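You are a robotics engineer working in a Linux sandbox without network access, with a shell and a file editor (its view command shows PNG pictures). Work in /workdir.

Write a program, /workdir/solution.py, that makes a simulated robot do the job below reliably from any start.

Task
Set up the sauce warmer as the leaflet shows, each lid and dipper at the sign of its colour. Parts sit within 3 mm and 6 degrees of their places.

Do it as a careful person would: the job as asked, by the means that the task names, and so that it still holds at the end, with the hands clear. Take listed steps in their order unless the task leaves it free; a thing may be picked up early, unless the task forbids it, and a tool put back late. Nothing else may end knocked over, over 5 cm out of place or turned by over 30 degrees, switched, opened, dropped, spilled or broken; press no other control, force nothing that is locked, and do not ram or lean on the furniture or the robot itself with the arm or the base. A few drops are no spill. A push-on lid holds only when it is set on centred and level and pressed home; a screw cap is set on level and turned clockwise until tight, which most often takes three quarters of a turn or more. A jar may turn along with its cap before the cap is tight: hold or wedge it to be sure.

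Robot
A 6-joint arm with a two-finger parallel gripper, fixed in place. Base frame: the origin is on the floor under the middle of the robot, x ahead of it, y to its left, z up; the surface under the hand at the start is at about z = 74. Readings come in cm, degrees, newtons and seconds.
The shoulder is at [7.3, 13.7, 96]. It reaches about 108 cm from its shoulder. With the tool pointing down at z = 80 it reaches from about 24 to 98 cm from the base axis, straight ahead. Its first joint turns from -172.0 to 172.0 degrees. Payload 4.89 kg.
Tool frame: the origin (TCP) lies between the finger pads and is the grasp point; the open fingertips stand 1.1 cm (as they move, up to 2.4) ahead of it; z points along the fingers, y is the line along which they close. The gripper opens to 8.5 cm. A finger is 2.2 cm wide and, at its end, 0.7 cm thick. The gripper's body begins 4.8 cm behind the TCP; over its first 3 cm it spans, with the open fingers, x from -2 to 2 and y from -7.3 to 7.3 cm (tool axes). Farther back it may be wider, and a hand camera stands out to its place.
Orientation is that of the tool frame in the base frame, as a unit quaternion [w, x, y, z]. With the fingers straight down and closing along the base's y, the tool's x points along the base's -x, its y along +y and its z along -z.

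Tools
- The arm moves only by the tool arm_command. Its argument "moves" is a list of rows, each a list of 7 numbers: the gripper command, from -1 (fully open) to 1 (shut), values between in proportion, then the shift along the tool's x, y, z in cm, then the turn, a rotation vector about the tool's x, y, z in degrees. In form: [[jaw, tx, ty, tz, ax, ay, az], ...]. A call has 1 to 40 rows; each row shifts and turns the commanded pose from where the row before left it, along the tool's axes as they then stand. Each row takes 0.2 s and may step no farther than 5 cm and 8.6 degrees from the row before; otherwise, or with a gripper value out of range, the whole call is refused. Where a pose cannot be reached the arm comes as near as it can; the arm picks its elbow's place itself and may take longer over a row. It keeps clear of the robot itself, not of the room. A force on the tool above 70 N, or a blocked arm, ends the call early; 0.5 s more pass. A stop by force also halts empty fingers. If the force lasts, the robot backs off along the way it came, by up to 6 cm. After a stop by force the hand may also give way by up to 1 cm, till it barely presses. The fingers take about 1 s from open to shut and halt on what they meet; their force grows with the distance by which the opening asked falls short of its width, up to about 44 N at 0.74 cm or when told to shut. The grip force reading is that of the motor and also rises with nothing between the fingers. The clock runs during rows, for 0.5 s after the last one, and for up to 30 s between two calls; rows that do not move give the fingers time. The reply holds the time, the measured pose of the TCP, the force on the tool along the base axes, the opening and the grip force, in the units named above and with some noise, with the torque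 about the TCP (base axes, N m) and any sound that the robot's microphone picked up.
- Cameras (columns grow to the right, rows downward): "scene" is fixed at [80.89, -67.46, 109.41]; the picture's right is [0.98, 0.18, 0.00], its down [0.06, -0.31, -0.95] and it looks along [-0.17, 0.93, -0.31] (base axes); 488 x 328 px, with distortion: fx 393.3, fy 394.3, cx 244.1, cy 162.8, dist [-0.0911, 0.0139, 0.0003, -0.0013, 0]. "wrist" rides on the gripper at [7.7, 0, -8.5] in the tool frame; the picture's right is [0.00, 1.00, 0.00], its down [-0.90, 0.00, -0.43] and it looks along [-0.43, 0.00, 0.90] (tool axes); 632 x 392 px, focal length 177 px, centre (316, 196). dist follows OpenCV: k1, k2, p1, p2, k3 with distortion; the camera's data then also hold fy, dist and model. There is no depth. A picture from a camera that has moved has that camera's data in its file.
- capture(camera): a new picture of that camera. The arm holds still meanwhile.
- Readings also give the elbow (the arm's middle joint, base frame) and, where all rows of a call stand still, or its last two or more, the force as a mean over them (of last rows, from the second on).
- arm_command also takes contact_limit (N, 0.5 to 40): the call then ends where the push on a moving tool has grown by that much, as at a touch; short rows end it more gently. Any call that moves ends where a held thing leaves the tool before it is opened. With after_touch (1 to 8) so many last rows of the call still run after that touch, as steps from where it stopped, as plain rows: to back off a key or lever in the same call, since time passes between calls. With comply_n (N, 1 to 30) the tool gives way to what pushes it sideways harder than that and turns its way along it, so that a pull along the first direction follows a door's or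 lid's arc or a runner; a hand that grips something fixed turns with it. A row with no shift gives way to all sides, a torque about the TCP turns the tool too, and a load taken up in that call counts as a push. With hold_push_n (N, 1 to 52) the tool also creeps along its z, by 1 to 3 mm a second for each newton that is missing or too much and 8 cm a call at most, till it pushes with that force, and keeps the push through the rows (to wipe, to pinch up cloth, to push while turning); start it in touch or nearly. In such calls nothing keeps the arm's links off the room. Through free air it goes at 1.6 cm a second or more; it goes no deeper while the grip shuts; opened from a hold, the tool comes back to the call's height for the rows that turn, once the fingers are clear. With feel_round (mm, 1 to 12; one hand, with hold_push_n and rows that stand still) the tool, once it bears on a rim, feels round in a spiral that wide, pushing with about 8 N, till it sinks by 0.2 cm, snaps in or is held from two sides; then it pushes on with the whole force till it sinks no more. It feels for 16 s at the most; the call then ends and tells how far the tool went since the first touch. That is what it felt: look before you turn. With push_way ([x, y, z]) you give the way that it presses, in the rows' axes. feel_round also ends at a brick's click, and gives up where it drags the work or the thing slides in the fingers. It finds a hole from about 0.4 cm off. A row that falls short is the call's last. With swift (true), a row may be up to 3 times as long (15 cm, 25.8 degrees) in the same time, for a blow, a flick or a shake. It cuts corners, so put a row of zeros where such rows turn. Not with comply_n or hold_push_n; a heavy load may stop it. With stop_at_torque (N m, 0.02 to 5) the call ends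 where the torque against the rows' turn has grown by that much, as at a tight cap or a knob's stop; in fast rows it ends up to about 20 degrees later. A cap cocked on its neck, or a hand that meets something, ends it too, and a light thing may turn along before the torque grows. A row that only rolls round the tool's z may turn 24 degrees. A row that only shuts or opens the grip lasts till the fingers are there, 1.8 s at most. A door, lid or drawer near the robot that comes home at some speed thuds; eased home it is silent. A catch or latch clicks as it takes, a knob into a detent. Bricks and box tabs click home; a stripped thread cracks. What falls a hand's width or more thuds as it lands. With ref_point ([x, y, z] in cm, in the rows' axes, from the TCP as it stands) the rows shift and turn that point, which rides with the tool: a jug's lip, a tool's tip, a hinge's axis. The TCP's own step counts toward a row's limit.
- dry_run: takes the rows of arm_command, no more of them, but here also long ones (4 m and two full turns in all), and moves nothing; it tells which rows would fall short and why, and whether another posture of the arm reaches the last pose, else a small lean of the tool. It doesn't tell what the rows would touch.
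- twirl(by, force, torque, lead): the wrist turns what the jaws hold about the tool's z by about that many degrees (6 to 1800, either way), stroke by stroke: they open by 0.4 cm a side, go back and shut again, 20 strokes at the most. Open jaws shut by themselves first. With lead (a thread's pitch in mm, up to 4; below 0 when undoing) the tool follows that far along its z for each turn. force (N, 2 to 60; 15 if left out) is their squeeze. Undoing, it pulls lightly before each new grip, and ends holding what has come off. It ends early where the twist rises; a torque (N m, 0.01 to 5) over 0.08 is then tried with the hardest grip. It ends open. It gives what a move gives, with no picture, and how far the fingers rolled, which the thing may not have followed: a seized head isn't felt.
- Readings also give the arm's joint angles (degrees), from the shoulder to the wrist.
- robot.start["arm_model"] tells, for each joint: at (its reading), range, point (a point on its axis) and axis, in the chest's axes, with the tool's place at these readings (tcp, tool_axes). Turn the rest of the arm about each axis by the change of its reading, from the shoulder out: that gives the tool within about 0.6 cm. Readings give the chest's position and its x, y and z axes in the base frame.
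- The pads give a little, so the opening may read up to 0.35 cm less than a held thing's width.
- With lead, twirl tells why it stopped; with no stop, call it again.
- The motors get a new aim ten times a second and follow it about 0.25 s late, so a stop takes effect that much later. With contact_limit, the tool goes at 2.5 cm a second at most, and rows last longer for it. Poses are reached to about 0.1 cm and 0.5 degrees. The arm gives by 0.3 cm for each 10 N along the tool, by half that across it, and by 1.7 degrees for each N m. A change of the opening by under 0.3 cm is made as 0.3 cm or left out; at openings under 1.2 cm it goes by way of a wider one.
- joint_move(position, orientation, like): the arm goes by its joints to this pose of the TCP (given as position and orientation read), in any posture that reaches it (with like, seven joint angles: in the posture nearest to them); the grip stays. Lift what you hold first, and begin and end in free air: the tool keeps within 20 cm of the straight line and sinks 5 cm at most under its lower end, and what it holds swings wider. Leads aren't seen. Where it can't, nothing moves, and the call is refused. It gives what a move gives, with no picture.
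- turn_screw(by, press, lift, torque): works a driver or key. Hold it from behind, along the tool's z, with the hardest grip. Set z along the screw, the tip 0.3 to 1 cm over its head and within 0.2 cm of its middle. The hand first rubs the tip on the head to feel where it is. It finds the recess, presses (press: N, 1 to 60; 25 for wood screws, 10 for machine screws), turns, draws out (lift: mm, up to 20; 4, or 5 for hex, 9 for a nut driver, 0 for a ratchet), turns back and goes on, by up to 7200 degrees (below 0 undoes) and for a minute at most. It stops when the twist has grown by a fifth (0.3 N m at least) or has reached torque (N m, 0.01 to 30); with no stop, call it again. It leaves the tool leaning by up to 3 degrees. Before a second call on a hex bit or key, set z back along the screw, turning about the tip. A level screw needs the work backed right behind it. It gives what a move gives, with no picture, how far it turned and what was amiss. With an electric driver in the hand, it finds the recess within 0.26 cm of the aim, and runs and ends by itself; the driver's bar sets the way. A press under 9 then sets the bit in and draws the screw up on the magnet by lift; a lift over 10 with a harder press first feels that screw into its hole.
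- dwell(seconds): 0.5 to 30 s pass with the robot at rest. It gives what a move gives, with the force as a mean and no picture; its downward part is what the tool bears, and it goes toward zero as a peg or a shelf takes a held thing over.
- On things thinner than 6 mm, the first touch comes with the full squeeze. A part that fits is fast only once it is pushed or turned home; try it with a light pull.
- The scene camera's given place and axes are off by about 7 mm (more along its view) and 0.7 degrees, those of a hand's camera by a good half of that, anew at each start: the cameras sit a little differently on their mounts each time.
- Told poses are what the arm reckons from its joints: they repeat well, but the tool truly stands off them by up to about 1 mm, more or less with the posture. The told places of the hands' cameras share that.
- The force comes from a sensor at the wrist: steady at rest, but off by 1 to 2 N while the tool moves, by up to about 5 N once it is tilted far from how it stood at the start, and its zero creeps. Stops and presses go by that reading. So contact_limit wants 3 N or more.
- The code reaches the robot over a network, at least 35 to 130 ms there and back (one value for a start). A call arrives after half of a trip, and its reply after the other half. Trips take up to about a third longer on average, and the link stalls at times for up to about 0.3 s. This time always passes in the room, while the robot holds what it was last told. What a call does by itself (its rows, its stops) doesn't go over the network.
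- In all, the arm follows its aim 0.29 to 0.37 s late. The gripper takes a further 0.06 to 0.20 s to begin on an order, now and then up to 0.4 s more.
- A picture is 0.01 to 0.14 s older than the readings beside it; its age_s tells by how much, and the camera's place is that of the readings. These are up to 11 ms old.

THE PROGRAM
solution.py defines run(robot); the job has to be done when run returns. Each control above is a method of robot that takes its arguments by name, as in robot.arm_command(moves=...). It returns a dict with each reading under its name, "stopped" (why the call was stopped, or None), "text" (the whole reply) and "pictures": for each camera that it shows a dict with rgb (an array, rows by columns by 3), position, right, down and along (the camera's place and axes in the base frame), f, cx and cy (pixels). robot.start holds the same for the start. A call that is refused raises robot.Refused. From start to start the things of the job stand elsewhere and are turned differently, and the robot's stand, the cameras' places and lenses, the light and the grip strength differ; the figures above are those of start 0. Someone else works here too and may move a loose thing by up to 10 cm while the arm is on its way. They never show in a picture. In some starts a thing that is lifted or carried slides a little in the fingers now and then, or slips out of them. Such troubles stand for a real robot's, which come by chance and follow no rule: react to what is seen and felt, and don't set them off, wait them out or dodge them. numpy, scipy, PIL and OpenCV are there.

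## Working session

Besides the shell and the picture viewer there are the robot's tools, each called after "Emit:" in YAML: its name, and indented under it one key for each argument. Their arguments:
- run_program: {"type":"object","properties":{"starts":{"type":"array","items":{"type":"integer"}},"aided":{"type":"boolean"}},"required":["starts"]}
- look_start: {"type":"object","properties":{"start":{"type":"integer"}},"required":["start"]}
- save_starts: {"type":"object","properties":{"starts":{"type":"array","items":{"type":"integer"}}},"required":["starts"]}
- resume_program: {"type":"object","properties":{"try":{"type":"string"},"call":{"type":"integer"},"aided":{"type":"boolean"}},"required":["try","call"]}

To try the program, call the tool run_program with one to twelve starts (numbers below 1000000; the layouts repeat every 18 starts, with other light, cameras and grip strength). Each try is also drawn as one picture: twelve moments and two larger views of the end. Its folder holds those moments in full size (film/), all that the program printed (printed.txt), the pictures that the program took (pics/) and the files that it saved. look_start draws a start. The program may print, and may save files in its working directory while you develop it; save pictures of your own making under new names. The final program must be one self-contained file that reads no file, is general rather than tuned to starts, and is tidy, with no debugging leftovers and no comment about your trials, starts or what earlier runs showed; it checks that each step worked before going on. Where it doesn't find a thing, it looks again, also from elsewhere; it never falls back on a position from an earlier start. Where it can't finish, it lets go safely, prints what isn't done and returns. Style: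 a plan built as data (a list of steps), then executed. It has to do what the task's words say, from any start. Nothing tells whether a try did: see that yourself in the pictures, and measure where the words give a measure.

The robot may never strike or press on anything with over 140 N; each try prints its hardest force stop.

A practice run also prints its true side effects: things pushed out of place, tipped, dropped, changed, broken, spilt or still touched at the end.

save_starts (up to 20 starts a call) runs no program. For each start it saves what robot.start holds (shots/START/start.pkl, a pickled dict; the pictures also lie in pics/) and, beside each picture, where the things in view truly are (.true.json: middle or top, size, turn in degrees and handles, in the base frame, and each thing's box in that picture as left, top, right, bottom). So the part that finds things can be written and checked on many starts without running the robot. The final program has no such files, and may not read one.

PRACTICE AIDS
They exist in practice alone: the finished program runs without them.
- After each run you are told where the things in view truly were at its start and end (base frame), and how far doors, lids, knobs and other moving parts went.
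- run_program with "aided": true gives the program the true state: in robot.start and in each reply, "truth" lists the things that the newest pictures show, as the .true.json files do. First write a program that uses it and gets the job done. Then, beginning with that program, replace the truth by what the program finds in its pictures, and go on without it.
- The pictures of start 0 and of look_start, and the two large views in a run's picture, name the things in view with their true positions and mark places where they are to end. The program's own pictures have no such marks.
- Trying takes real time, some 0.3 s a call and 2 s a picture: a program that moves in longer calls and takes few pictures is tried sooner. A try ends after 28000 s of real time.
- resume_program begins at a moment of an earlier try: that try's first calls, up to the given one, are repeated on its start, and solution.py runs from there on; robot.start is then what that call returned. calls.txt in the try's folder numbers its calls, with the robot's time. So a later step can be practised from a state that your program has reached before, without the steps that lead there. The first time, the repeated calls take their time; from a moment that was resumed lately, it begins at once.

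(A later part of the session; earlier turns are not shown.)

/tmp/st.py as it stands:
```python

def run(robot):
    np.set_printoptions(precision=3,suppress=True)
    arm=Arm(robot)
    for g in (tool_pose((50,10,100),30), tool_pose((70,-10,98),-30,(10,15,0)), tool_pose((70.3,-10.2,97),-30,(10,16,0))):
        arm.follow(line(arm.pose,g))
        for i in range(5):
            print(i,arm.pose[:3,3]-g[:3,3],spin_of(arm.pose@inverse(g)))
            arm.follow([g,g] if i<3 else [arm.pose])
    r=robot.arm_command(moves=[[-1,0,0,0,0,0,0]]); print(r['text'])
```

```bash
cd /workdir && cat src/h_scout.py
```

```text
def travel(arm, world, goal, then=()):
    """Takes the hand, and what it holds, by a clear route to a pose from which it can go on to others."""
    routes = world.routes(arm.pose, goal, arm.opening, world.obstacles(), world.carried)
    route = next((route for route in itertools.islice(routes, 8) if arm.can_follow(route, then)), None)
    if route is None:
        raise Trouble("there is no clear route")
    if not arm.follow(route):
        raise Trouble(f"the arm was stopped on its way: {arm.stopped}")


# ----------------------------------------------------------------------------------- looking

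RESTING = (0.1, 0.1, 0.02, 0.5, 0.5, 1.5)         # how a thing may have moved on what it rests on
SLIDING = (0.1, 0.1, 0.002, 0.005, 0.005, 1.5)    # and the base, which stays flat on the board
PERCHES = (-1.0, 0.0, 1.6, 2.6, 10.3, 11.1)       # heights of the table, the board and the warmer's parts


class Scout:
    """Looks for things with the hand camera, and keeps the world's account of them true."""

    def __init__(self, arm, world):
        self.arm, self.world, self.kinds, self.base = arm, world, make_kinds(), None
        self.vain_searches = 0      # after each, the camera looks from another side

    def look_at(self, spot, distance, turn=0, lean=0):
        """The view down on a point in the board's frame, in a list that is empty if none can be had."""
        world, arm = self.world, self.arm
        target, yaw = moved(world.board, spot), heading(world.board) + 90 + turn
        outward = cross(unit((target - arm.links.shoulder) * (1, 1, 0)), Z)
        for back, tilt in itertools.product((0, 6, 12), (0, 10, -10, 20, -20, 30, -30, 40, 50)):
            pose = tool_pose(target, yaw, tilt * outward - lean * spin(yaw * Z)[:3, 1])
            pose = pose @ shift(-2, 0, -CAMERA_IN_TOOL[2, 3] - distance - back)
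            if world.hand_clearance([pose], arm.opening, world.obstacles(), world.carried) > 2.7:
                with contextlib.suppress(Trouble):
                    travel(arm, world, pose)
                    view = arm.look()
                    view.carried = [(world.carried[0], arm.pose @ world.carried[1])] if world.load else []
                    return [view]
        return []

    def survey(self, xs, ys, distance=32, turn=0):
        """Views down on a grid of points in the board's frame."""
        return [view for row, y in enumerate(ys) for x in xs[::(-1) ** row]
                for view in self.look_at((x, y, 0), distance, turn)]

    def find_board(self):
        """Finds the board from high up, turning to either side until it shows; gives the views."""
        world, shape, views = self.world, board_shape(), []
        ahead = np.degrees(np.arctan2(self.arm.pose[1, 3], self.arm.pose[0, 3]))
        for bearing in ahead + np.array([0, 30, -30, 60, -60, 90, -90]):
            for reach in (48, 56, 64):
                with contextlib.suppress(Trouble):
                    travel(self.arm, world, tool_pose(spin(bearing * Z)[:3, :3] @ (reach, 0, TABLE_HEIGHT + 48),
                                                      bearing))
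                    views.append(self.arm.look())
                    break
            if len(views) >= 3:
                sweep = Sweep(views, world.board, (-60, -110), (120, 110), 1.0)
                for guess in sweep.guesses(shape, [spin(yaw * Z) for yaw in range(0, 180, 2)], 1):
                    found = fitted(shape, guess, views, (), give=(5, 5, 0.1, 0.1, 0.1, 5), reaches=(6, 4, 3, 2))
                    if found.support > 0.1:
                        pose = found.pose
                        world.board = pose if pose[:2, 1] @ pose[:2, 3] > 0 else pose @ spin(180 * Z)
                        world.furniture = [table_shape()]
                        return views
        raise Trouble("the board is not to be seen")

    def find_base(self, views):
        """Finds the warmer's base, and on it how the camera truly sits; gives the near views."""
        world, kind = self.world, self.kinds["base"]
        for shifted in (0, 8, -8):
            if shifted:
                views += self.survey((shifted - 15, shifted + 15), (shifted, 0), 38)
            found = search(Sweep(views, world.board, (-45, -25), (45, 30), 0.4), kind, kind.rests, 1, [], [])
            if found:
                x, y, _ = moved(inverse(world.board), found[0].pose[:3, 3])
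                near = [view for turn, lean in ((0, -8), (-60, 15), (-120, 15), (0, 25), (60, 15), (120, 15))
                        for view in self.look_at((x, y - 1.5, DECK), 24, turn, lean)]
                pose = calibrate(self.arm.mount, kind.shape, found[0].pose, near + views)
                if match(kind.shape, pose, near).support > 0.5:
                    self.base = Thing(kind, pose)
                    world.things.append(self.base)
                    return near
                self.arm.mount.pose = np.eye(4)
        raise Trouble("the warmer's base is not to be seen")

    def note(self, sweep, kind, count):
        """Adds up to count parts of a kind, standing or else lying, to the world; tells how many."""
        world, others = self.world, self.world.bodies()
        stands = [(kind.stand, np.eye(4))] if kind.stand else []
        found = search(sweep, kind, kind.rests, count, others, others, stands)
        if len(found) < count and not stands:
            found = search(sweep, kind, kind.rests + kind.falls, count, others, others)
        for candidate in found:
            world.things.append(Thing(kind, candidate.pose))
            if stands:
                world.stands[world.things[-1]] = kind.stand, candidate.pose
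        return len(found)

    def find_all(self, wanted):
        """Finds the board, the base, the leaflet and the parts, whose kinds wanted counts."""
        world, board = self.world, board_shape()
        high = self.find_board()
        views = self.survey((-36, -12, 12, 36), (-11, 12))
        views += self.find_base(views)[1::2]
        world.board = fit(board, world.board, views, world.bodies(), give=(3, 3, 0.5, 0.1, 0.1, 3),
                          reaches=(6, 4, 3, 2, 1.5))
        world.board[2, 3] = self.base.pose[2, 3]
        missing = wanted + collections.Counter(["leaflet"])
        for margin, xs, ys, distance in ((0, (), (), 0), (8, (-46, -24, 0, 24, 46), (-16, 0, 16), 26),
                                         (20, (-60, -30, 0, 30, 60), (-18, 20), 44)):
            views += self.survey(xs, ys, distance)
            sweep = Sweep(views, world.board, (-56 - margin, -22), (56 + margin, 38 + margin))
            coarse = Sweep(views + high, world.board, (-50, 10), (50, 70), 0.5)
            for name, kind in self.kinds.items():
                if missing[name]:
                    missing[name] -= self.note(coarse if name == "leaflet" else sweep, kind, missing[name])
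            if not missing.total():
                return
        raise Trouble("not to be seen: " + ", ".join(missing.elements()))

    def candidates(self, thing, sweep, seats=()):
        """Matches for a lost thing, the best first. If none is good, it may lean or lie on others."""
        world, kind, riders = self.world, thing.kind, self.world.riders(thing)
        others = [*world.bodies(*riders), (world.furniture[0], world.board)]
        twins = [(shape, pose) for shape, pose in others if shape is kind.shape]
        along = [(rider.kind.shape, inverse(thing.pose) @ rider.pose) for rider in riders]

        def borne(matches):
            return [found for found in matches if is_sound(kind.shape, found, others, twins)
                    and overlaps(kind.shape, found.pose, others, [], depth=-0.7)]
        found = borne(fit_at_rest(kind, guess, sweep, world.bodies(), (0.4, 0.4, 0.3, 8, 8, 8))
                      for guess in (thing.pose, *seats))
        if all(candidate.merit < 0.78 for candidate in found):
            found += search(sweep, kind, kind.rests + kind.falls, 2, others, twins, along)
        if all(candidate.merit < 0.7 for candidate in found) and kind.shape.dyed:
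            spots = [spot for spot in sweep.spots(kind.shape.dyed[0])
                     if clearance(np.array([[*spot, 0]]), world.bodies()) > 0.15]
            found += borne(fit_at_rest(kind, guess, sweep, world.bodies(), (0.5, 0.5, 0.7, 8, 8, 15))
                           for spot in spots[:3] for guess in poses_about(kind.shape, spot, sweep.views))
        if all(candidate.merit < 0.58 for candidate in found):
            found += borne(search(sweep, kind, [(turn, PERCHES) for turn in kind.slants()], 4, others, twins, along))
        found.sort(key=lambda candidate: -candidate.merit)
        if found and kind.tumbles:
            best = found[0].pose
            askew = borne(fit_at_rest(kind, nudged(best, turn=turn * axis, about=moved(best, kind.shape.middle)),
                                      sweep, world.bodies(), (0.5, 0.5, 0.7, 8, 8, 8))
                          for axis in best[:3, :3].T for turn in (-15, 15))
            found[0] = max([found[0], *askew], key=lambda candidate: candidate.merit)
        return found

    def sweep_round(self, thing, views, reach, cell):
        x, y, _ = moved(inverse(self.world.board), thing.middle)
        reach += thing.kind.shape.radius
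        return Sweep(views[:], self.world.board, (x - reach, max(y - reach, -24)), (x + reach, y + reach),
                     cell * (2 if thing.kind.shape.radius > 20 else 1))

    def examine(self, thing, pose, views):
        """Looks from near by for a thing at about a pose, and notes it as it shows; adds to the views."""
        world, shape = self.world, thing.kind.shape
        world.relocate(thing, pose)
        thing.lost = False
        spot = moved(inverse(world.board), thing.middle)
        near = [view for turn in (0, -100, 100) for view in self.look_at(spot, 17 + shape.radius, turn, 15)]
        views += near
        if thing.place is not None:
            self.refit(self.base, near)
        thing.lost = True
        found = self.candidates(thing, self.sweep_round(thing, near or views, 3, 0.2))
        if found and found[0].edges > 1.25 * SURE:
            world.relocate(thing, right_way_up(shape, found[0].pose, near or views))
            thing.lost = False

    def find_again(self, thing, seats):
        """Looks for a lost thing in some seats and round where it was, and for what it may have upset."""
        world, views, last = self.world, [], thing.pose
        x, y, _ = moved(inverse(world.board), thing.middle)
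        if thing.kind.name == "leaflet":
            world.stands.pop(thing, None)
        for spread, distance in ((7, 29), (15, 33), (30, 38)):
            xs, ys = (x - spread, x + spread), np.clip((y - spread, y + spread), -20, 24)
            views += self.survey(xs, ys, distance, wrapped(70 * self.vain_searches))
            for candidate in self.candidates(thing, self.sweep_round(thing, views, 1.5 * spread + 6, 0.25), seats)[:2]:
                self.examine(thing, candidate.pose, views)
                if not thing.lost:
                    for other in world.things:
                        other.lost |= other is not thing and other.place is None and self.has_left(other, views)
                    return
            world.relocate(thing, last)
        self.vain_searches += 1
        raise Gone(f"the {thing.kind.name} is not to be seen any more")

    def refit(self, thing, views, give=RESTING):
        """Fits a thing to views near its known pose. False if they show that it is not there."""
        shape, give = thing.kind.shape, SLIDING if thing is self.base else give
        found = fitted(shape, thing.pose, views, self.world.bodies(thing), give=give, reaches=(3, 2, 1.5, 1.2))
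        there = found.support > SURE and norm(moved(found.pose, shape.middle) - thing.middle) < 0.6
        if there:
            self.world.relocate(thing, found.pose)
        return there or found.shown < 0.08

    def has_left(self, thing, views):
        """Whether views show a thing's spot well, and the thing not on it."""
        shape, others = thing.kind.shape, self.world.bodies(thing)
        views = [view for view in views if norm(thing.middle - view.eye) < 30 + shape.radius]
        if thing.lost or not views:
            return False
        found = fitted(shape, thing.pose, views, others, give=RESTING, reaches=(3, 1.5))
        return found.shown > 0.25 and found.edges + 0.15 * found.colours < 0.3

    def confirm(self, thing, view):
        """Makes sure that a thing and the loose ones round it are where they were."""
        gone = [] if self.refit(thing, [view]) else [thing]
        gone += [other for other in self.world.things
                 if other is not thing and other.place is None and self.has_left(other, [view])]
        if gone:
            raise Missing(gone)
```

```bash
cd /workdir && cat src/m_worker.py
```

```text
# ---------------------------------------------------------------------------------- handling

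SQUEEZE = 0.8       # the fingers are told to close this much farther than the part is wide
ATTEMPTS = 24
TOLERANCE = (0.35, 6.0)     # a part seen farther off its place is taken and put in again


class Worker:
    """Carries out the steps of a plan."""

    def __init__(self, robot, plan):
        self.arm, self.plan = Arm(robot), plan
        self.world = World(self.arm.links)
        self.scout = Scout(self.arm, self.world)

    def part_at(self, step):
        """The thing that sits at a step's place, or None."""
        return next((thing for thing in self.world.things
                     if thing.place is not None and not thing.lost and gap(thing.place, step.place)[0] < 0.01), None)

    def carriers(self, step):
        return [self.part_at(other) for other in self.plan if other.name in step.onto and self.part_at(other)]

    def undone(self):
        return list(itertools.filterfalse(self.part_at, self.plan))

    def go_to_work(self, ready, *then):
        """Takes the hand to where it is ready to go on to some poses; a retry will shun the last of them."""
        self.world.shunned.append(then[-1])
        travel(self.arm, self.world, ready, then)

    def tool_for(self, pose, over=0.0):
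        """The tool's pose that holds the load some way over a pose."""
        return raised(pose @ self.world.grasp.tool, over)

    def holds(self):
        """Whether something keeps the fingers from closing as far as they are told to."""
        return self.arm.opening > max(self.world.grasp.width - SQUEEZE, 0) + 0.15

    def pick(self, transfer):
        """Goes to a part, looks at it from near by, grips it and lifts it."""
        arm, world, thing, grasp = self.arm, self.world, transfer.thing, transfer.grasp
        thing.pose = transfer.source
        arm.set_opening(grasp.opening)
        far, beside, tool = way_in(thing.pose, grasp)
        self.go_to_work(far, beside, *way_out(thing.kind.shape, thing.pose, grasp)[::-1], thing.pose @ grasp.tool)
        self.scout.confirm(thing, arm.look())
        far, beside, tool = way_in(thing.pose, grasp)
        over = TOUCH * grasp.grounded
        arm.glide((raised(far, over), 0.5), (raised(beside, over), 0.4), (raised(tool, over), 0.3), contact_limit=8)
        if gap(arm.pose, raised(tool, over))[0] > 0.4:
            arm.glide((far, 1))
            raise Missing([thing], "the fingers met something")
        if grasp.grounded:
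            arm.glide((raised(tool, -0.8), 0.1), contact_limit=3)
        arm.set_opening(grasp.width - SQUEEZE)
        world.things.remove(thing)
        world.load, world.grasp = thing, grasp
        thing.place = None
        if not self.holds() or arm.opening > grasp.width + 0.4:
            self.release()
            raise Missing([thing], "the fingers did not close on it as they should")
        arm.glide(*[(pose, 0.5) for pose in world.way_up(thing.pose @ grasp.first, thing.pose)])
        self.check_hold(fresh=True)

    def glance(self):
        world = self.world
        if not self.holds():
            raise Trouble("it slipped out of the fingers")
        return Glance(world.grasp.profile or world.load.kind.shape, self.arm.look(), self.arm.pose, world.bodies())

    def check_hold(self, fresh=False):
        """Sees how the part now sits in the fingers; gives the view.

        The edges behind a part can mislead, so a slide counts only if a second view bears it out.
        """
        arm, world = self.arm, self.world
        held, glance = world.carried[1], self.glance()
        if world.grasp.wedging:
            held = glance.fit(held, give=(0.5, 0.5, 0.5, 5, 5, 5), reaches=(10, 8, 6, 4, 3, 2, 1.5, 1.2))
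        else:
            held = glance.fit(held, (0.1, 0.07, 0.02, 1.5, 1.5, 1.5)) if fresh else held
            first, slides = glance, [] if world.grasp.blind else glance.slides(held)
            if likeliest_hold(held, slides, [first]) is not held:
                arm.glide((raised(arm.pose, 1.5), 0.5))
                glance = self.glance()
                held = likeliest_hold(held, slides + glance.slides(held), [first, glance])
        if glance.match(held).edges < 0.15 and world.load.kind.steady:
            raise BadHold("it is not to be seen in the fingers")
        world.grasp = dataclasses.replace(world.grasp, tool=inverse(held))
        glance.view.carried = [(world.load.kind.shape, arm.pose @ held)]
        return glance.view

    def release(self):
        """Opens the fingers and draws the hand back."""
        arm, world = self.arm, self.world
        world.load.pose = arm.pose @ inverse(world.grasp.tool)
        world.things.append(world.load)
        world.load = None
        arm.set_opening(world.grasp.opening)
        arm.glide((arm.pose @ shift(0, 0, -2), 0.4), (arm.pose @ shift(0, 0, -BACK_OFF), 1.5))

    def seat(self, step):
        """The step's place, shifted and turned as far as the parts that carry it force it off."""
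        base, pose = self.scout.base.pose, self.scout.base.pose @ step.place
        due, found = [], []
        for carrier in self.carriers(step):
            anchor = np.clip((inverse(carrier.place) @ step.place)[:3, 3], *carrier.kind.shape.bounds)
            due.append(moved(base @ carrier.place, anchor) * (1, 1, 0))
            found.append(moved(carrier.pose, anchor) * (1, 1, 0))
        if not due:
            return pose
        off = np.mean(found, 0) - np.mean(due, 0)
        return nudged(pose, unit(off) * max(norm(off) - self.scout.kinds[step.kind].play, 0),
                      swing(due[-1] - due[0], found[-1] - found[0]))

    def choose_goal(self, goals):
        best = self.world.best_goal(self.world.load, self.world.grasp, goals, self.arm.pose)
        if best is None:
            raise BadHold("as it is held, it cannot be put down there")
        return best[1]

    def aim(self, step, turned):
        """The part's goal, as a view shows both the part and its seat."""
        view = self.check_hold()
        self.scout.confirm(self.scout.base, view)
        for carrier in self.carriers(step):
            self.scout.refit(carrier, [view])
        return self.seat(step) @ turned

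    def line_up(self, step, turned):
        """Brings the part just over its seat; gives its goal."""
        kind = self.world.load.kind
        self.arm.glide((self.tool_for(self.aim(step, turned), kind.entry + HOVER / 2), 0.5))
        goal = self.aim(step, turned)
        foot = kind.shape.outline[kind.shape.outline[:, 2] < 0.01]
        self.arm.settle(self.tool_for(goal, kind.entry + HOVER / 2), moved(self.world.carried[1], foot))
        return goal

    def lower(self, goal):
        """Lowers the part until it touches, or as far as the fingers have room."""
        depth = (self.tool_for(goal, self.world.load.kind.drop or -0.4) - self.arm.pose)[2, 3]
        self.arm.glide((raised(self.arm.pose, depth), 0.12), contact_limit=4)

    def is_home(self, goal):
        """Whether the part in the hand is down in its seat, by the arm's own reckoning."""
        kind = self.world.load.kind
        x, y, z = (self.arm.pose @ self.world.carried[1] - goal)[:3, 3]
        return np.hypot(x, y) < 0.4 and -0.5 < z - kind.drop < min(0.55 * kind.entry, 0.45)

    def insert(self, step):
        """Carries the part to the step's place, lowers it into its seat and lets it go."""
        arm, thing, kind = self.arm, self.world.load, self.world.load.kind
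        goal = self.choose_goal(kind.equivalents(self.seat(step)))
        turned = inverse(self.seat(step)) @ goal
        self.go_to_work(self.tool_for(goal, kind.entry + 2 * HOVER), self.tool_for(goal))
        for attempt in range(4):
            goal = self.line_up(step, turned)
            self.lower(goal)
            if attempt and not self.is_home(goal):
                arm.follow([arm.pose] * 3, hold_push_n=8, feel_round=3, push_way=(-Z @ arm.pose[:3, :3]).tolist())
                self.check_hold()
            elif not (arm.stopped or kind.drop):
                self.check_hold()
            if self.is_home(goal):
                self.release()
                thing.pose, thing.place = goal, step.place @ turned
                self.world.shunned.clear()
                return
            arm.glide((raised(arm.pose, (self.tool_for(goal, kind.entry + HOVER) - arm.pose)[2, 3]), 0.3))
        raise BadHold("it does not go into its seat")

    def set_down(self, goal):
        """Carries the part to a free spot, lowers it until it touches and leaves it there."""
        arm, thing = self.arm, self.world.load
        self.go_to_work(self.tool_for(goal, 2 * HOVER), self.tool_for(goal))
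        with contextlib.suppress(BadHold):
            self.check_hold()
        arm.glide((self.tool_for(goal, HOVER), 0.5), (self.tool_for(goal, -HOVER), 0.12), contact_limit=4)
        self.release()
        self.scout.examine(thing, thing.pose, [])
        if thing.lost:
            raise Missing([thing], "it did not stay as it was put down")

    def put_aside(self):
        """Leaves the part in the hand at a free spot, upright if it can be."""
        world, thing = self.world, self.world.load
        for turn, spot in itertools.product([0 * X, *thing.kind.tumbles], world.free_spots(thing)):
            goals = [tipped(thing.kind.shape, rest, world.grasp) for rest in world.resting_poses(thing, turn, spot)]
            if best := world.best_goal(thing, world.grasp, goals, self.arm.pose):
                return self.set_down(best[1])
        raise Trouble("there is no spot to put it down")

    def is_at(self, thing, place):
        off, middle = inverse(self.scout.base.pose @ place) @ thing.pose, thing.kind.shape.middle
        turn = norm(spin_of(off)) if thing.kind.symmetry else angle_between(off[:3, 2], Z)
        return norm(moved(off, middle) - middle) < TOLERANCE[0] and turn < TOLERANCE[1]

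    def check_seat(self, thing, views):
        """A part counts as seated only while views, or in doubt nearer ones, show it in its place."""
        if not (self.scout.refit(thing, views, (0.1, 0.1, 0.05, 1, 1, 3)) and self.is_at(thing, thing.place)):
            self.scout.examine(thing, thing.pose, [])
        if not self.is_at(thing, thing.place):
            thing.place = None

    def fetch(self, step):
        """Picks up a part for the step or, if no grasp would bring it there well, moves it to where one will.

        A part that lies loose on the warmer or against it would be in the way of others, so it goes first.
        """
        world, kind, base = self.world, self.scout.kinds[step.kind], self.scout.base
        things = [thing for thing in world.things if thing.kind is kind and thing.place is None]
        things = [thing for thing in things
                  if overlaps(kind.shape, thing.pose, [(base.kind.shape, base.pose)], [], depth=-0.6)][:1] or things
        goals = kind.equivalents(self.seat(step))
        for leeway in (0, 0.25, 0.5):
            if transfer := world.next_move(things, goals, self.arm.pose, leeway):
                break
        else:
            raise Missing(things, "no grasp is clear")
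        self.pick(transfer)
        if not any(transfer.goal is goal for goal in goals):
            self.set_down(transfer.goal)

    def attempt(self, step):
        if self.world.load:
            self.check_hold()
        else:
            self.fetch(step)
        if self.world.load:
            self.insert(step)
            view = self.arm.look()
            self.scout.refit(self.scout.base, [view])
            self.check_seat(self.part_at(step), [view])

    def inspect(self):
        """Looks at the warmer from all round, and checks every part that is not under another."""
        scout, spot = self.scout, moved(inverse(self.world.board), self.scout.base.middle)
        views = [view for turn in (0, -60, -120, 180, 120, 60) for view in scout.look_at(spot, 27, turn, 25)]
        scout.refit(scout.base, views)
        done = list(filter(self.part_at, self.plan))
        for step in done:
            if not any(step.name in other.onto + other.over for other in done):
                self.check_seat(self.part_at(step), views)

    def find(self, thing):
        """Finds a lost thing again. It may have stayed in, or fallen into, a seat or a stand for its kind."""
        places = [step.place for step in self.undone() if step.kind == thing.kind.name]
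        stands = [pose for shape, pose in self.world.stands.values() if shape is thing.kind.stand]
        self.scout.find_again(thing, [self.scout.base.pose @ place for place in places] + stands)
        thing.place = next((turned for place in places for turned in thing.kind.equivalents(place)
                            if self.is_at(thing, turned)), None)

    def recover(self, trouble):
        """Gets rid of a bad hold, and finds again what is no longer where it was."""
        world, load = self.world, self.world.load
        for thing in getattr(trouble, "things", []):
            thing.lost = True
        if load and not self.holds():
            self.release()
            load.lost = True
            self.find(load)
            self.inspect()
        elif load and isinstance(trouble, BadHold) and not world.grasp.wedging:
            self.put_aside()
        for thing in world.things * 2:
            if thing.lost:
                self.find(thing)

    def build(self):
        """Does the steps in their order, going back to any whose part has left its place."""
        attempts, step, trouble = collections.Counter(), self.plan[0], None
        while self.undone() and attempts[step] < ATTEMPTS:
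            try:
                self.recover(trouble)
                trouble = None
                if self.undone():
                    step = step if self.world.load else self.undone()[0]
                    self.attempt(step)
                if not self.undone():
                    self.inspect()
            except Trouble as error:
                print(f"{step.name}: {error}")
                trouble = error
            attempts[step] += trouble.weight if trouble else 1

    def withdraw(self):
        """Leaves what is still in the hand on the board, and takes the hand up and clear."""
        with contextlib.suppress(Trouble):
            if self.world.load and self.holds():
                self.put_aside()
        if not self.world.load or not self.holds():
            self.arm.set_opening(FULL_OPENING)
        rise = max(self.world.board[2, 3] + 30 - self.arm.pose[2, 3], 0)
        self.arm.glide((self.world.above(self.arm.pose, self.arm.pose[2, 3] + rise), 3))
```

```bash
cd /workdir && cat src/x_debug.py src/y_exp.py build.sh lg.sh st.py; ls runs | tail -30; ls runs/044_start9 runs/044_start13 | head -80
```

```text
# ---- development only
import pickle, time, os, sys, traceback
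np.set_printoptions(precision=2, suppress=True, linewidth=200)
_L = open('log.txt', 'w', buffering=1); _S = dict(n=0, W=None, step='', fits=[], calls=0, done=[], troubles=0)
_RES = open('/workdir/resume.txt').read().strip() if os.path.exists('/workdir/resume.txt') else None
_MAXT = int(open('/workdir/maxtrouble.txt').read()) if os.path.exists('/workdir/maxtrouble.txt') else 999
def LOG(*a): print(f"[{_S['calls']}]", *a, file=_L)
_KEYS = 'clock,position,orientation,ft_force,mean force,wrist_torque,gripper_width,grip_force,joint angles,elbow,joints allow a turn about the tool\'s z of,chest position,chest axes'.split(',')
class _Robot:
    def __init__(s, r, start): s.r = r; s.start = start; s.Refused = r.Refused
    def __getattr__(s, n):
        def f(**k):
            rep = getattr(s.r, n)(**k); _S['calls'] += 1
            if isinstance(rep, dict) and rep.get('truth'): _S['truth'] = rep['truth']
            if n == 'arm_command':
                _S['rep'] = rep; extra = [l for l in rep['text'].strip().split('\n') if l.split(':')[0] not in _KEYS and not l.startswith('stopped')]
                if extra or rep['stopped'] and 'as much as was asked' not in rep['stopped']: LOG('   CMD', {a: b for a, b in k.items() if a != 'moves'}, rep['stopped'], '|', extra)
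            if n == 'dry_run' and 'fall short' in rep['text']: LOG('   DRY', rep['text'][:100])
            return rep
        return f
_look = Arm.look
def look(s):
    v = _look(s); v.n = _S['calls']; v.opening = s.opening; v.tool = s.pose; return v
Arm.look = look
def rel(a, b, shape):
    d = inverse(a) @ b; return f"{moved(d, shape.middle) - shape.middle} {spin_of(d).round(1)}"
def keep(tag, thing, views, before, pose=None):
    W = _S['W']; _S['fits'].append(dict(tag=tag, step=_S['step'], kind=thing.kind.name, before=before, pose=(thing.pose if pose is None else pose).copy(), views=[(v.n, v.opening, v.tool) for v in views], mount=W.arm.mount.pose, board=W.world.board, place=thing.place,
        carried=[(W.world.load.kind.name, p) for _, p in views[0].carried if W.world.load and thing is not W.world.load],
        others=[(t.kind.name, t.pose.copy()) for t in W.world.things if t is not thing], stands=[(t.kind.name, p) for t, (_, p) in W.world.stands.items()]))
def wrap(cls, name):
    def deco(g):
        f = getattr(cls, name); setattr(cls, name, lambda s, *a, **k: g(f, s, *a, **k))
    return deco
def mm(m): return f'e{m.edges:.2f} c{m.colours:.1f} s{m.shown:.1f}'
@wrap(Scout, 'refit')
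def _(f, s, thing, views, *a, **k):
    b = thing.pose.copy(); r = f(s, thing, views, *a, **k); m = match(thing.kind.shape, thing.pose, views, s.world.bodies(thing))
    keep('refit', thing, views, b)
    if not r or gap(b, thing.pose)[0] > .1 or m.support < .45: LOG('  refit', thing.kind.name, r, mm(m), rel(b, thing.pose, thing.kind.shape))
    return r
@wrap(Scout, 'has_left')
def _(f, s, thing, views):
    r = f(s, thing, views)
    if r: LOG('  LEFT', thing.kind.name, mm(match(thing.kind.shape, thing.pose, views, s.world.bodies(thing)))); keep('left', thing, views, thing.pose)
    return r
@wrap(Worker, 'check_hold')
def _(f, s, **k):
    h0 = s.world.carried[1]; v = f(s, **k); b = s.arm.pose @ h0; t = s.world.load; c, v.carried = v.carried, []; p = c[0][1]; m = match(s.world.grasp.profile or t.kind.shape, p, [v], s.world.bodies()); keep('hold', t, [v], b, p); v.carried = c
    R = s.arm.pose[:3, :3]; g = gap(p, b); t.pose = p
    LOG('  hold' if g[0] < (.25 if k or s.world.grasp.wedging else .001) and g[1] < 3 else '  SLID', f'w{s.arm.opening:.2f}', mm(m), (p - b)[:3, 3] @ R, (spin_of(p @ inverse(b)) @ R).round(1), truly(t)); return v
_lh = likeliest_hold
def likeliest_hold(held, slides, glances):
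    r = _lh(held, slides, glances)
    if len(glances) > 1 and r is held: LOG('  no slide after all')
    return r
@wrap(Worker, 'pick')
def _(f, s, T):
    g = T.grasp; a, b = T.source @ g.tool, T.goal @ g.tool
    LOG(f"{_S['step']}: pick at {moved(inverse(s.world.board), T.thing.middle).round(1)} tilt {angle_between(T.source[:3,2],Z):.0f} cost {T.cost:.1f} w{g.width} lean {angle_between(a[:3,2],-Z):.0f}/{angle_between(b[:3,2],-Z):.0f} clr {s.world.pick_clearance(T.thing,g,T.source):.1f}/{s.world.place_clearance(T.thing,g,T.goal):.1f} hid {s.world.hidden(T.thing, raised(T.goal, T.thing.kind.entry + .5), g):.1f}")
    return f(s, T)
@wrap(World, 'way_up')
def _(f, s, start, pose):
    r = f(s, start, pose)
    if len(r) != len(way_out(s.load.kind.shape, pose, s.grasp)): LOG('  SIDESTEP', (r[1] - r[0])[:3, 3] @ s.board[:3, :3])
    return r
@wrap(Worker, 'is_home')
def _(f, s, goal):
    r = f(s, goal); LOG('  home', r, (s.arm.pose @ s.world.carried[1] - goal)[:3, 3] @ s.scout.base.pose[:3, :3], 'stopped' if s.arm.stopped else 'no stop'); return r
def truly(t):
    T = [u for u in _S.get('truth', []) if all(w in u['name'] for w in t.kind.name.split())]
    if not T: return ''
    u = min(T, key=lambda u: norm(u['centre'] - t.middle)); R = _S['W'].scout.base.pose[:3, :3]; B = [b for b in _S['truth'] if 'base' in b['name']]
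    if B: _S['tb'] = shift(*B[0]['centre'][:2], B[0]['foot_top_z'][0]) @ spin(B[0]['yaw'] * Z)
    return f"| true {(u['centre'] - t.middle) @ R} tilt {u['tilt']}" + (f" inbase {(u['centre'] - _S['tb'][:3, 3]) @ spin(heading(_S['W'].scout.base.pose) * Z)[:3, :3]}" if 'tb' in _S and t.place is not None else '')
@wrap(Worker, 'check_seat')
def _(f, s, t, views):
    p = t.place; f(s, t, views); q, t.place = t.place, p
    LOG('  SITS', t.kind.name, q is not None and not t.lost, rel(s.scout.base.pose @ p, t.pose, t.kind.shape), truly(t)); t.place = q
@wrap(Scout, 'examine')
def _(f, s, t, pose, views):
    n = len(views); f(s, t, pose, views); keep('exam', t, views[n:] or views, pose); LOG('  examine', t.kind.name, not t.lost, mm(match(t.kind.shape, t.pose, views[n:] or views, s.world.bodies(t))), rel(pose, t.pose, t.kind.shape), truly(t))
def dump(s):
    w = s.world; T = w.things + ([w.load] if w.load else [])
    pickle.dump(dict(things=[(t.kind.name, t.pose, t.place, t.lost) for t in T], stands={T.index(t): p for t, (_, p) in w.stands.items()}, board=w.board, mount=s.arm.mount.pose, jaw=s.arm.jaw,
        calls=_S['calls'], start={k: v for k, v in s.arm.robot.start.items() if k != 'pictures'}, rep={k: v for k, v in _S['rep'].items() if k != 'pictures'},
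        v2=1, load=w.load and (w.grasp.tool, w.grasp.width, w.grasp.cost, w.grasp.sidle, w.grasp.wedging, w.grasp.grounded, w.grasp.rearing, w.grasp.profile is not None)), open(f"state{_S['calls']}.pkl", 'wb'))
def restore(s, D):
    w = s.world; T = [Thing(s.scout.kinds[n], p, pl, h and 'v2' in D) for n, p, pl, h in D['things']]; w.things = list(T); s.scout.base = [t for t in T if t.kind.name == 'base'][0]
    w.stands = {T[i]: (T[i].kind.stand, p) for i, p in D['stands'].items()}; w.board = D['board']; w.furniture = [table_shape()]; s.arm.mount.pose = D['mount']; s.arm.jaw = D['jaw']; s.arm.note(D['rep'])
    _S['calls'] = D['calls']; _S['rep'] = D['rep']
    if D['load']: w.load = w.things.pop(); w.grasp = Grasp(*D['load'][:7], profile=next(g.profile for g in w.load.kind.grasps if g.profile) if D['load'][7] else None)
@wrap(Worker, 'attempt')
def _(f, s, step):
    dump(s); _S['step'] = step.name; return f(s, step)
@wrap(Worker, 'recover')
def _(f, s, tr):
    if tr: LOG(' TROUBLE', tr, moved(inverse(s.world.board), s.arm.pose[:3, 3]).round(1)); _S['troubles'] += 1
    if _S['troubles'] > _MAXT: raise KeyboardInterrupt
    if tr and s.world.load: dump(s)
    return f(s, tr)
@wrap(Worker, '__init__')
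def _(f, s, *a):
    _S['W'] = s; return f(s, *a)
@wrap(Scout, 'find_again')
def _(f, s, t, *a):
    b = t.middle; r = f(s, t, *a); LOG('  found again', t.kind.name, moved(inverse(s.world.board), b).round(1), '->', moved(inverse(s.world.board), t.middle).round(1), f'tilt {angle_between(t.pose[:3,2],Z):.0f}'); return r
@wrap(Scout, 'candidates')
def _(f, s, t, sweep, seats=()):
    keep('cand', t, sweep.views, t.pose); _S['fits'][-1].update(seats=list(seats), grid=(sweep.grid[0, 0, :2], sweep.grid[-1, -1, :2], sweep.cell), lost=[u.lost for u in s.world.things if u is not t]); r = f(s, t, sweep, seats)
    LOG('  cands', [f"{mm(x)} {moved(inverse(s.world.board) @ x.pose, t.kind.shape.middle).round(1)} t{angle_between(x.pose[:3,2],Z):.0f}" for x in r[:3]]); return r
@wrap(Scout, 'find_all')
def _(f, s, w):
    if _RES: return restore(_S['W'], pickle.load(open('/workdir/' + _RES, 'rb')))
    r = f(s, w); LOG('board', s.world.board[:3, 3], round(heading(s.world.board), 1), 'mount', s.arm.mount.pose[:3, 3], spin_of(s.arm.mount.pose), 'base', s.base.pose[:3, 3], spin_of(spin(-heading(s.base.pose) * Z) @ s.base.pose)); return r
_search = search
def search(sweep, kind, rests, count, *a, **k):
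    t = time.process_time(); r = _search(sweep, kind, rests, count, *a, **k)
    if len(r) < count or min(x.support for x in r) < .45 or _S['step']: LOG('  search', kind.name, len(rests), [mm(x) for x in r], f'{time.process_time()-t:.0f}s')
    return r
import json
_INJ = json.load(open('/workdir/inject.txt')) if os.path.exists('/workdir/inject.txt') else None
if _INJ:
    _S.update(tried=collections.Counter(), quit=set(), per=collections.Counter())
    @wrap(Worker, 'undone')
    def _(f, s):
        bad = set(_S['quit'])
        for st in s.plan:
            if bad & set(st.onto): bad.add(st.name)
        return [st for st in f(s) if st.name not in bad and any(t.kind.name == st.kind and t.place is None for t in s.world.things + [s.world.load] * bool(s.world.load)) + (not s.world.things) and not any(w in st.name for w in _INJ['skip'])]
    @wrap(Worker, 'recover')
    def _(f, s, tr):
        if tr:
            _S['per'][_S['step']] += 9 if 'any more' in str(tr) else 3 if 'no grasp' in str(tr) else 0 if 'test drop' in str(tr) else 1
            if _S['per'][_S['step']] > 7:
                LOG(' QUIT', _S['step'], tr); _S['quit'].add(_S['step']); _S['step'] = ''
                if s.world.load and s.holds(): s.put_aside()
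                if 'any more' in str(tr): s.world.things[:] = [t for t in s.world.things if not t.lost]; _S['gone'] = _S.get('gone', 0) + 1
                if _S.get('gone', 0) > 1: raise KeyboardInterrupt
                for t in s.world.things: t.lost = False
                return
        return f(s, tr)
    @wrap(Worker, 'insert')
    def _(f, s, step):
        if 'rng' not in _S: _S['rng'] = np.random.default_rng(int(1000 * abs(s.world.board[0, 3])) + _INJ.get('seed', 0))
        _S['drop'] = _S['tried'][step.name] < _INJ.get('n', 1) and _S['rng'].random() < _INJ['p'].get(step.kind.split()[-1], 0); _S['tried'][step.name] += 1
        try: return f(s, step)
        finally: _S['drop'] = False
    @wrap(Arm, 'follow')
    def _(f, s, poses, **k):
        if not _S.get('drop'): return f(s, poses, **k)
        _S['drop'] = False; n = max(2, int(len(poses) * _S['rng'].uniform(*_INJ.get('at', (.15, 1.05))))); poses = (poses + poses[-1:] * 9)[:n + 2]
        if len(poses) > 30: f(s, poses[:-20]); poses = poses[-20:]
        rows = s.rows(poses + poses[-1:] * 3); wide = max(1 - 2 * (s.opening + 1.5) / FULL_OPENING, -1)
        for r in rows[-5:]: r[0] = wide
        s.note(s.robot.arm_command(moves=rows)); LOG(' INJECT', _S['step'], moved(inverse(_S['W'].world.board), s.pose[:3, 3]).round(1))
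        f(s, [s.pose] * 2); s.stopped = 'test drop'; return False
_run = run
def run(robot):
    t = time.time()
    try: _run(_Robot(robot, pickle.load(open('/workdir/' + _RES, 'rb'))['start'] if _RES else robot.start))
    except KeyboardInterrupt: LOG('too many troubles')
    except Exception: LOG(traceback.format_exc()); raise
    finally:
        pickle.dump(_S['fits'], open('fits.pkl', 'wb')); LOG('END', f'{time.time()-t:.0f}s real, cpu {time.process_time():.0f}s, clock', _S['rep'].get('clock'))
def _run(robot):
    import re
    W = Worker(robot); arm, world = W.arm, W.world
    rng = np.random.default_rng(1); out = []
    t0 = time.time()
    while len(out) < 500:
        r = rng.uniform(25, 100) if rng.random() < .4 else rng.uniform(25, 60); b = rng.uniform(-75, 75); z = rng.uniform(76, 128)
        lean = unit(np.r_[rng.normal(size=2), 0]) * rng.uniform(0, 70)
        pose = tool_pose(moved(spin(b * Z), (r, 0, z)), rng.uniform(-180, 180), lean)
        if arm.links.solve(pose)[0] < -3: continue
        poses = world.traverse(arm.pose, pose, True); poses = poses[::-(len(poses) // 10 + 1)][::-1]
        try: text = robot.r.dry_run(moves=arm.rows(poses))['text']
        except Exception as e: text = 'ERR ' + str(e)
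        out.append((poses, text))
    pickle.dump((out, {k: v for k, v in robot.start.items() if k != 'pictures'}), open('dry.pkl', 'wb')); _S['rep'] = {}
#!/bin/bash
# build.sh [extra files]: concatenates src/[a-s]_*.py and the extras into solution.py
cd /workdir; cat src/[a-s]_*.py "$@" > solution.py; python3 -m py_compile solution.py && wc -l solution.py
python3 /workdir/lint.py
#!/bin/bash
# lg.sh RUNPREFIX [from] [to]: compact log
f=$(ls -d /workdir/runs/$1* | head -1)/log.txt
awk -v a=${2:-0} -v b=${3:-99999} '{n=substr($1,2)+0; if ($1!~/^\[/ || (n>=a && n<=b)) print}' $f | sed -e 's/  */ /g' -e 's/-0\. /0 /g' -e 's/\b0\. /0 /g' -e 's/\[ /[/g' -e 's/ \]/]/g' -e 's/\b0\.\([0-9]\)/.\1/g' -e "s/, 'push_way[^}]*//" -e 's/; the commanded pose[^|]*//' | cut -c1-${W:-170}
# offline: W = state('runs/X/stateN.pkl')
from dev import *
class Fake:
    def __init__(s, start): s.start = start
def state(path):
    D = pickle.load(open('/workdir/' + path, 'rb')); s = Worker(Fake(D['start']), make_plan())
    w = s.world; T = [Thing(s.scout.kinds[n], p, pl, h and 'v2' in D) for n, p, pl, h in D['things']]; w.things = list(T); s.scout.base = [t for t in T if t.kind.name == 'base'][0]
    w.stands = {T[i]: (T[i].kind.stand, p) for i, p in D['stands'].items()}; w.board = D['board']; w.furniture = [table_shape()]; s.arm.mount.pose = D['mount']; s.arm.jaw = D['jaw']; s.arm.note(D['rep'])
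    if D['load']: w.load = w.things.pop(); w.grasp = Grasp(*D['load'][:5])
    return s
def named(W, n): return [t for t in W.world.things if t.kind.name == n]
plan = {s.name: s for s in make_plan()}
035_start21
035_start24
035_start32
035_start34
037_start20
037_start27
037_start34
037_start35
038_start22
038_start23
038_start25
038_start26
038_start29
038_start30
038_start31
038_start33
039_start1
039_start6
040_start3
040_start8
041_start10
041_start2
042_start12
042_start7
043_start12
043_start15
044_start13
044_start16
044_start5
044_start9
runs/044_start13:
calls.txt
film
film.png
fits.pkl
log.txt
pics
printed.txt
solution.py
state114.pkl
state131.pkl
state148.pkl
state156.pkl
state198.pkl
state219.pkl
state240.pkl
state251.pkl
state302.pkl
state313.pkl
state364.pkl
state387.pkl
state410.pkl
state429.pkl
state440.pkl
state503.pkl
state51.pkl
state527.pkl
state550.pkl
state563.pkl
state614.pkl
state639.pkl
state650.pkl
state701.pkl
state728.pkl
state739.pkl
state75.pkl
state781.pkl
state788.pkl
state839.pkl
state865.pkl
state893.pkl
state92.pkl

runs/044_start9:
calls.txt
film
film.png
fits.pkl
log.txt
pics
printed.txt
solution.py
state113.pkl
state147.pkl
state170.pkl
state181.pkl
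state51.pkl
state69.pkl
state95.pkl
```

```bash
cd /workdir && for r in runs/0[3-4]*; do if [ -f $r/log.txt ]; then n=$(grep -c "slipped" $r/printed.txt); p=$(grep "top plate" $r/printed.txt | tr '\n' ';' | cut -c1-150); echo "$r slips=$n :: $p"; fi; done
```

```text
runs/030_start1 slips=0 :: 
runs/031_start0 slips=0 :: 
runs/031_start4 slips=0 :: 
runs/032_start0 slips=0 :: 
runs/033_start19 slips=0 :: 
runs/033_start28 slips=0 :: 
runs/033_start32 slips=0 :: not done: left panel, right panel, top plate, left pot, middle pot, right pot, yellow lid, green lid, red lid, yellow dipper, green dipper, red dipper
runs/033_start34 slips=0 :: 
runs/035_start21 slips=1 :: 
runs/035_start24 slips=0 :: 
runs/035_start32 slips=1 :: 
runs/035_start34 slips=0 :: 
runs/037_start20 slips=0 :: 
runs/037_start27 slips=0 :: 
runs/037_start34 slips=1 :: 
runs/037_start35 slips=0 :: 
runs/038_start22 slips=0 :: 
runs/038_start23 slips=0 :: 
runs/038_start25 slips=0 :: not done: middle candle, right candle, left panel, right panel, top plate, left pot, middle pot, right pot, yellow lid, green lid, red lid, yellow dip
runs/038_start26 slips=0 :: 
runs/038_start29 slips=0 :: 
runs/038_start30 slips=0 :: 
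runs/038_start31 slips=0 :: 
runs/038_start33 slips=0 :: 
runs/039_start1 slips=0 :: 
runs/039_start6 slips=0 :: 
runs/040_start3 slips=0 :: 
runs/040_start8 slips=1 :: 
runs/041_start10 slips=0 :: 
runs/041_start2 slips=0 :: 
runs/042_start12 slips=0 :: 
runs/042_start7 slips=0 :: 
runs/043_start12 slips=0 :: 
runs/043_start15 slips=1 :: 
runs/044_start13 slips=2 :: top plate: it slipped out of the fingers;top plate: no grasp is clear;top plate: no grasp is clear;top plate: no grasp is clear;
runs/044_start16 slips=0 :: 
runs/044_start5 slips=1 :: 
runs/044_start9 slips=0 :: top plate: the arm was stopped on its way: stopped in row 18: the held thing left the tool; the commanded pose is now the measured one;top plate: the 
```

```bash
cd /workdir && ./lg.sh 044_start9 165 200 | head -40; echo; ./lg.sh 044_start13 145 200 | head -40; sed -n 168,184p runs/044_start9/calls.txt | cut -c1-220; sed -n 147,160p runs/044_start13/calls.txt | cut -c1-220
```

```text
[167] home True [.04 -.06 .03] stopped
[170] SITS panel True [-.05 0 0] [-.3 .2 -.5] 
[170] top plate: pick at [-25.5 0 1.7] tilt 0 cost 3.0 w1.45 lean 43/43 clr .7/3.0 hid .3
[179] SLID w1.37 e0.89 c1.0 s0.2 [-.02 .05 .41] [-.1 .1 -.1] 
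[181] CMD {} stopped in row 18: the held thing left the tool| []
[181] TROUBLE the arm was stopped on its way: stopped in row 18: the held thing left the tool
[195] search plate 3 [] 1s
[195] search plate 26 [] 166s
[195] cands []
 File "solution.py", line 2389, in run
 try: _run(_Robot(robot, pickle.load(open('/workdir/' + _RES, 'rb'))['start'] if _RES else robot.start))
 ~~~~^^^^^^^^^^^^^^^^^^^^^^^^^^^^^^^^^^^^^^^^^^^^^^^^^^^^^^^^^^^^^^^^^^^^^^^^^^^^^^^^^^^^^^^^^^^^^^
 File "solution.py", line 2221, in run
 worker.build()
 ~~~~~~~~~~~~^^
 File "solution.py", line 2166, in build
 self.attempt(step)
 ~~~~~~~~~~~~^^^^^^
 File "solution.py", line 2261, in <lambda>
 f = getattr(cls, name); setattr(cls, name, lambda s, *a, **k: g(f, s, *a, **k))
 ~^^^^^^^^^^^^^^^
 File "solution.py", line 2323, in _
 dump(s); _S['step'] = step.name; return f(s, step)
 ~~~~^^^
 File "solution.py", line 2313, in dump
 pickle.dump(dict(things=[(t.kind.name, t.pose, t.place, t.lost) for t in T], stands={T.index(t): p for t, (_, p) in w.stands.items()}, board=w.board, mount=s.arm.mount.p
 ~~~~~~~^^^
ValueError: Thing(kind=Kind(name='plate', shape=<<run_path>.Shape object at 0x7ffad1c51a30>, symmetry=2, rests=((array([0., 0., 0.]), [1.5]),), tumbles=(array([0., 0., 0.


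[145] home True [.09 0 -.02] stopped
[148] SITS panel True [0 -.02 0] [.1 .3 -.4] 
[148] top plate: pick at [-25.5 0 1.8] tilt 0 cost 3.0 w1.45 lean 43/43 clr .7/3.0 hid .3
[156] CMD {} stopped in row 39: the held thing left the tool| []
[156] TROUBLE it slipped out of the fingers [-25.5 -4.1 7.1]
[170] search plate 3 ['e0.92 c1.0 s1.5', 'e0.35 c1.0 s0.9'] 3s
[170] cands ['e0.92 c1.0 s1.5 [-25.5 -2.6 1.7] t0', 'e0.40 c1.0 s1.5 [-25.5 .2 1.8] t0', 'e0.35 c1.0 s0.9 [-25.5 -18.6 1.8] t0']
[179] cands ['e0.90 c1.0 s1.5 [-25.5 -2.6 1.7] t0']
[179] examine plate True e0.90 c1.0 s1.5 [-.02 .02 0] [0 0 .1] 
[179] found again plate [-25.5 0 6.7] -> [-25.5 -2.6 1.7] tilt 0
[198] SITS candle True [.11 .07 .02] [.3 -1.1 0] | true [.23 .11 -.26] tilt 0 inbase [-8.98 -1.05 2.9]
[198] SITS candle True [-.06 .01 0] [.1 -1. 0] | true [.09 .05 -.24] tilt 0 inbase [0 -.99 2.9]
[198] SITS candle True [-.08 .03 -.03] [.3 -.9 0] | true [.11 .06 -.2] tilt 0 inbase [9.05 -1. 2.9]
[198] SITS panel True [-.01 -.02 .01] [0 -.1 0] 
[198] refit panel True e0.73 c1.0 s1.6 [-.01 .09 -.07] [.1 -1. .1]
[198] SITS panel True [-.01 .07 -.07] [.3 -.7 -.3] 
[198] TROUBLE no grasp is clear [5.2 3.6 19.5]
168 305.0 s arm_command
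169 307.9 s arm_command
170 307.9 s capture
171 309.6 s arm_command
172 309.7 s dry_run
173 314.2 s arm_command
174 314.2 s capture
175 319.3 s arm_command
176 322.4 s arm_command
177 323.8 s arm_command
178 332.3 s arm_command
179 332.3 s capture
180 332.7 s dry_run
181 336.8 s arm_command
182 338.4 s arm_command
183 341.3 s arm_command
184 341.4 s dry_run
147 271.7 s arm_command
148 271.8 s capture
149 273.4 s arm_command
150 273.5 s dry_run
151 278.3 s arm_command
152 278.4 s capture
153 283.4 s arm_command
154 286.6 s arm_command
155 288.1 s arm_command
156 296.3 s arm_command
157 297.8 s arm_command
158 300.4 s arm_command
159 300.5 s dry_run
160 305.9 s arm_command
```

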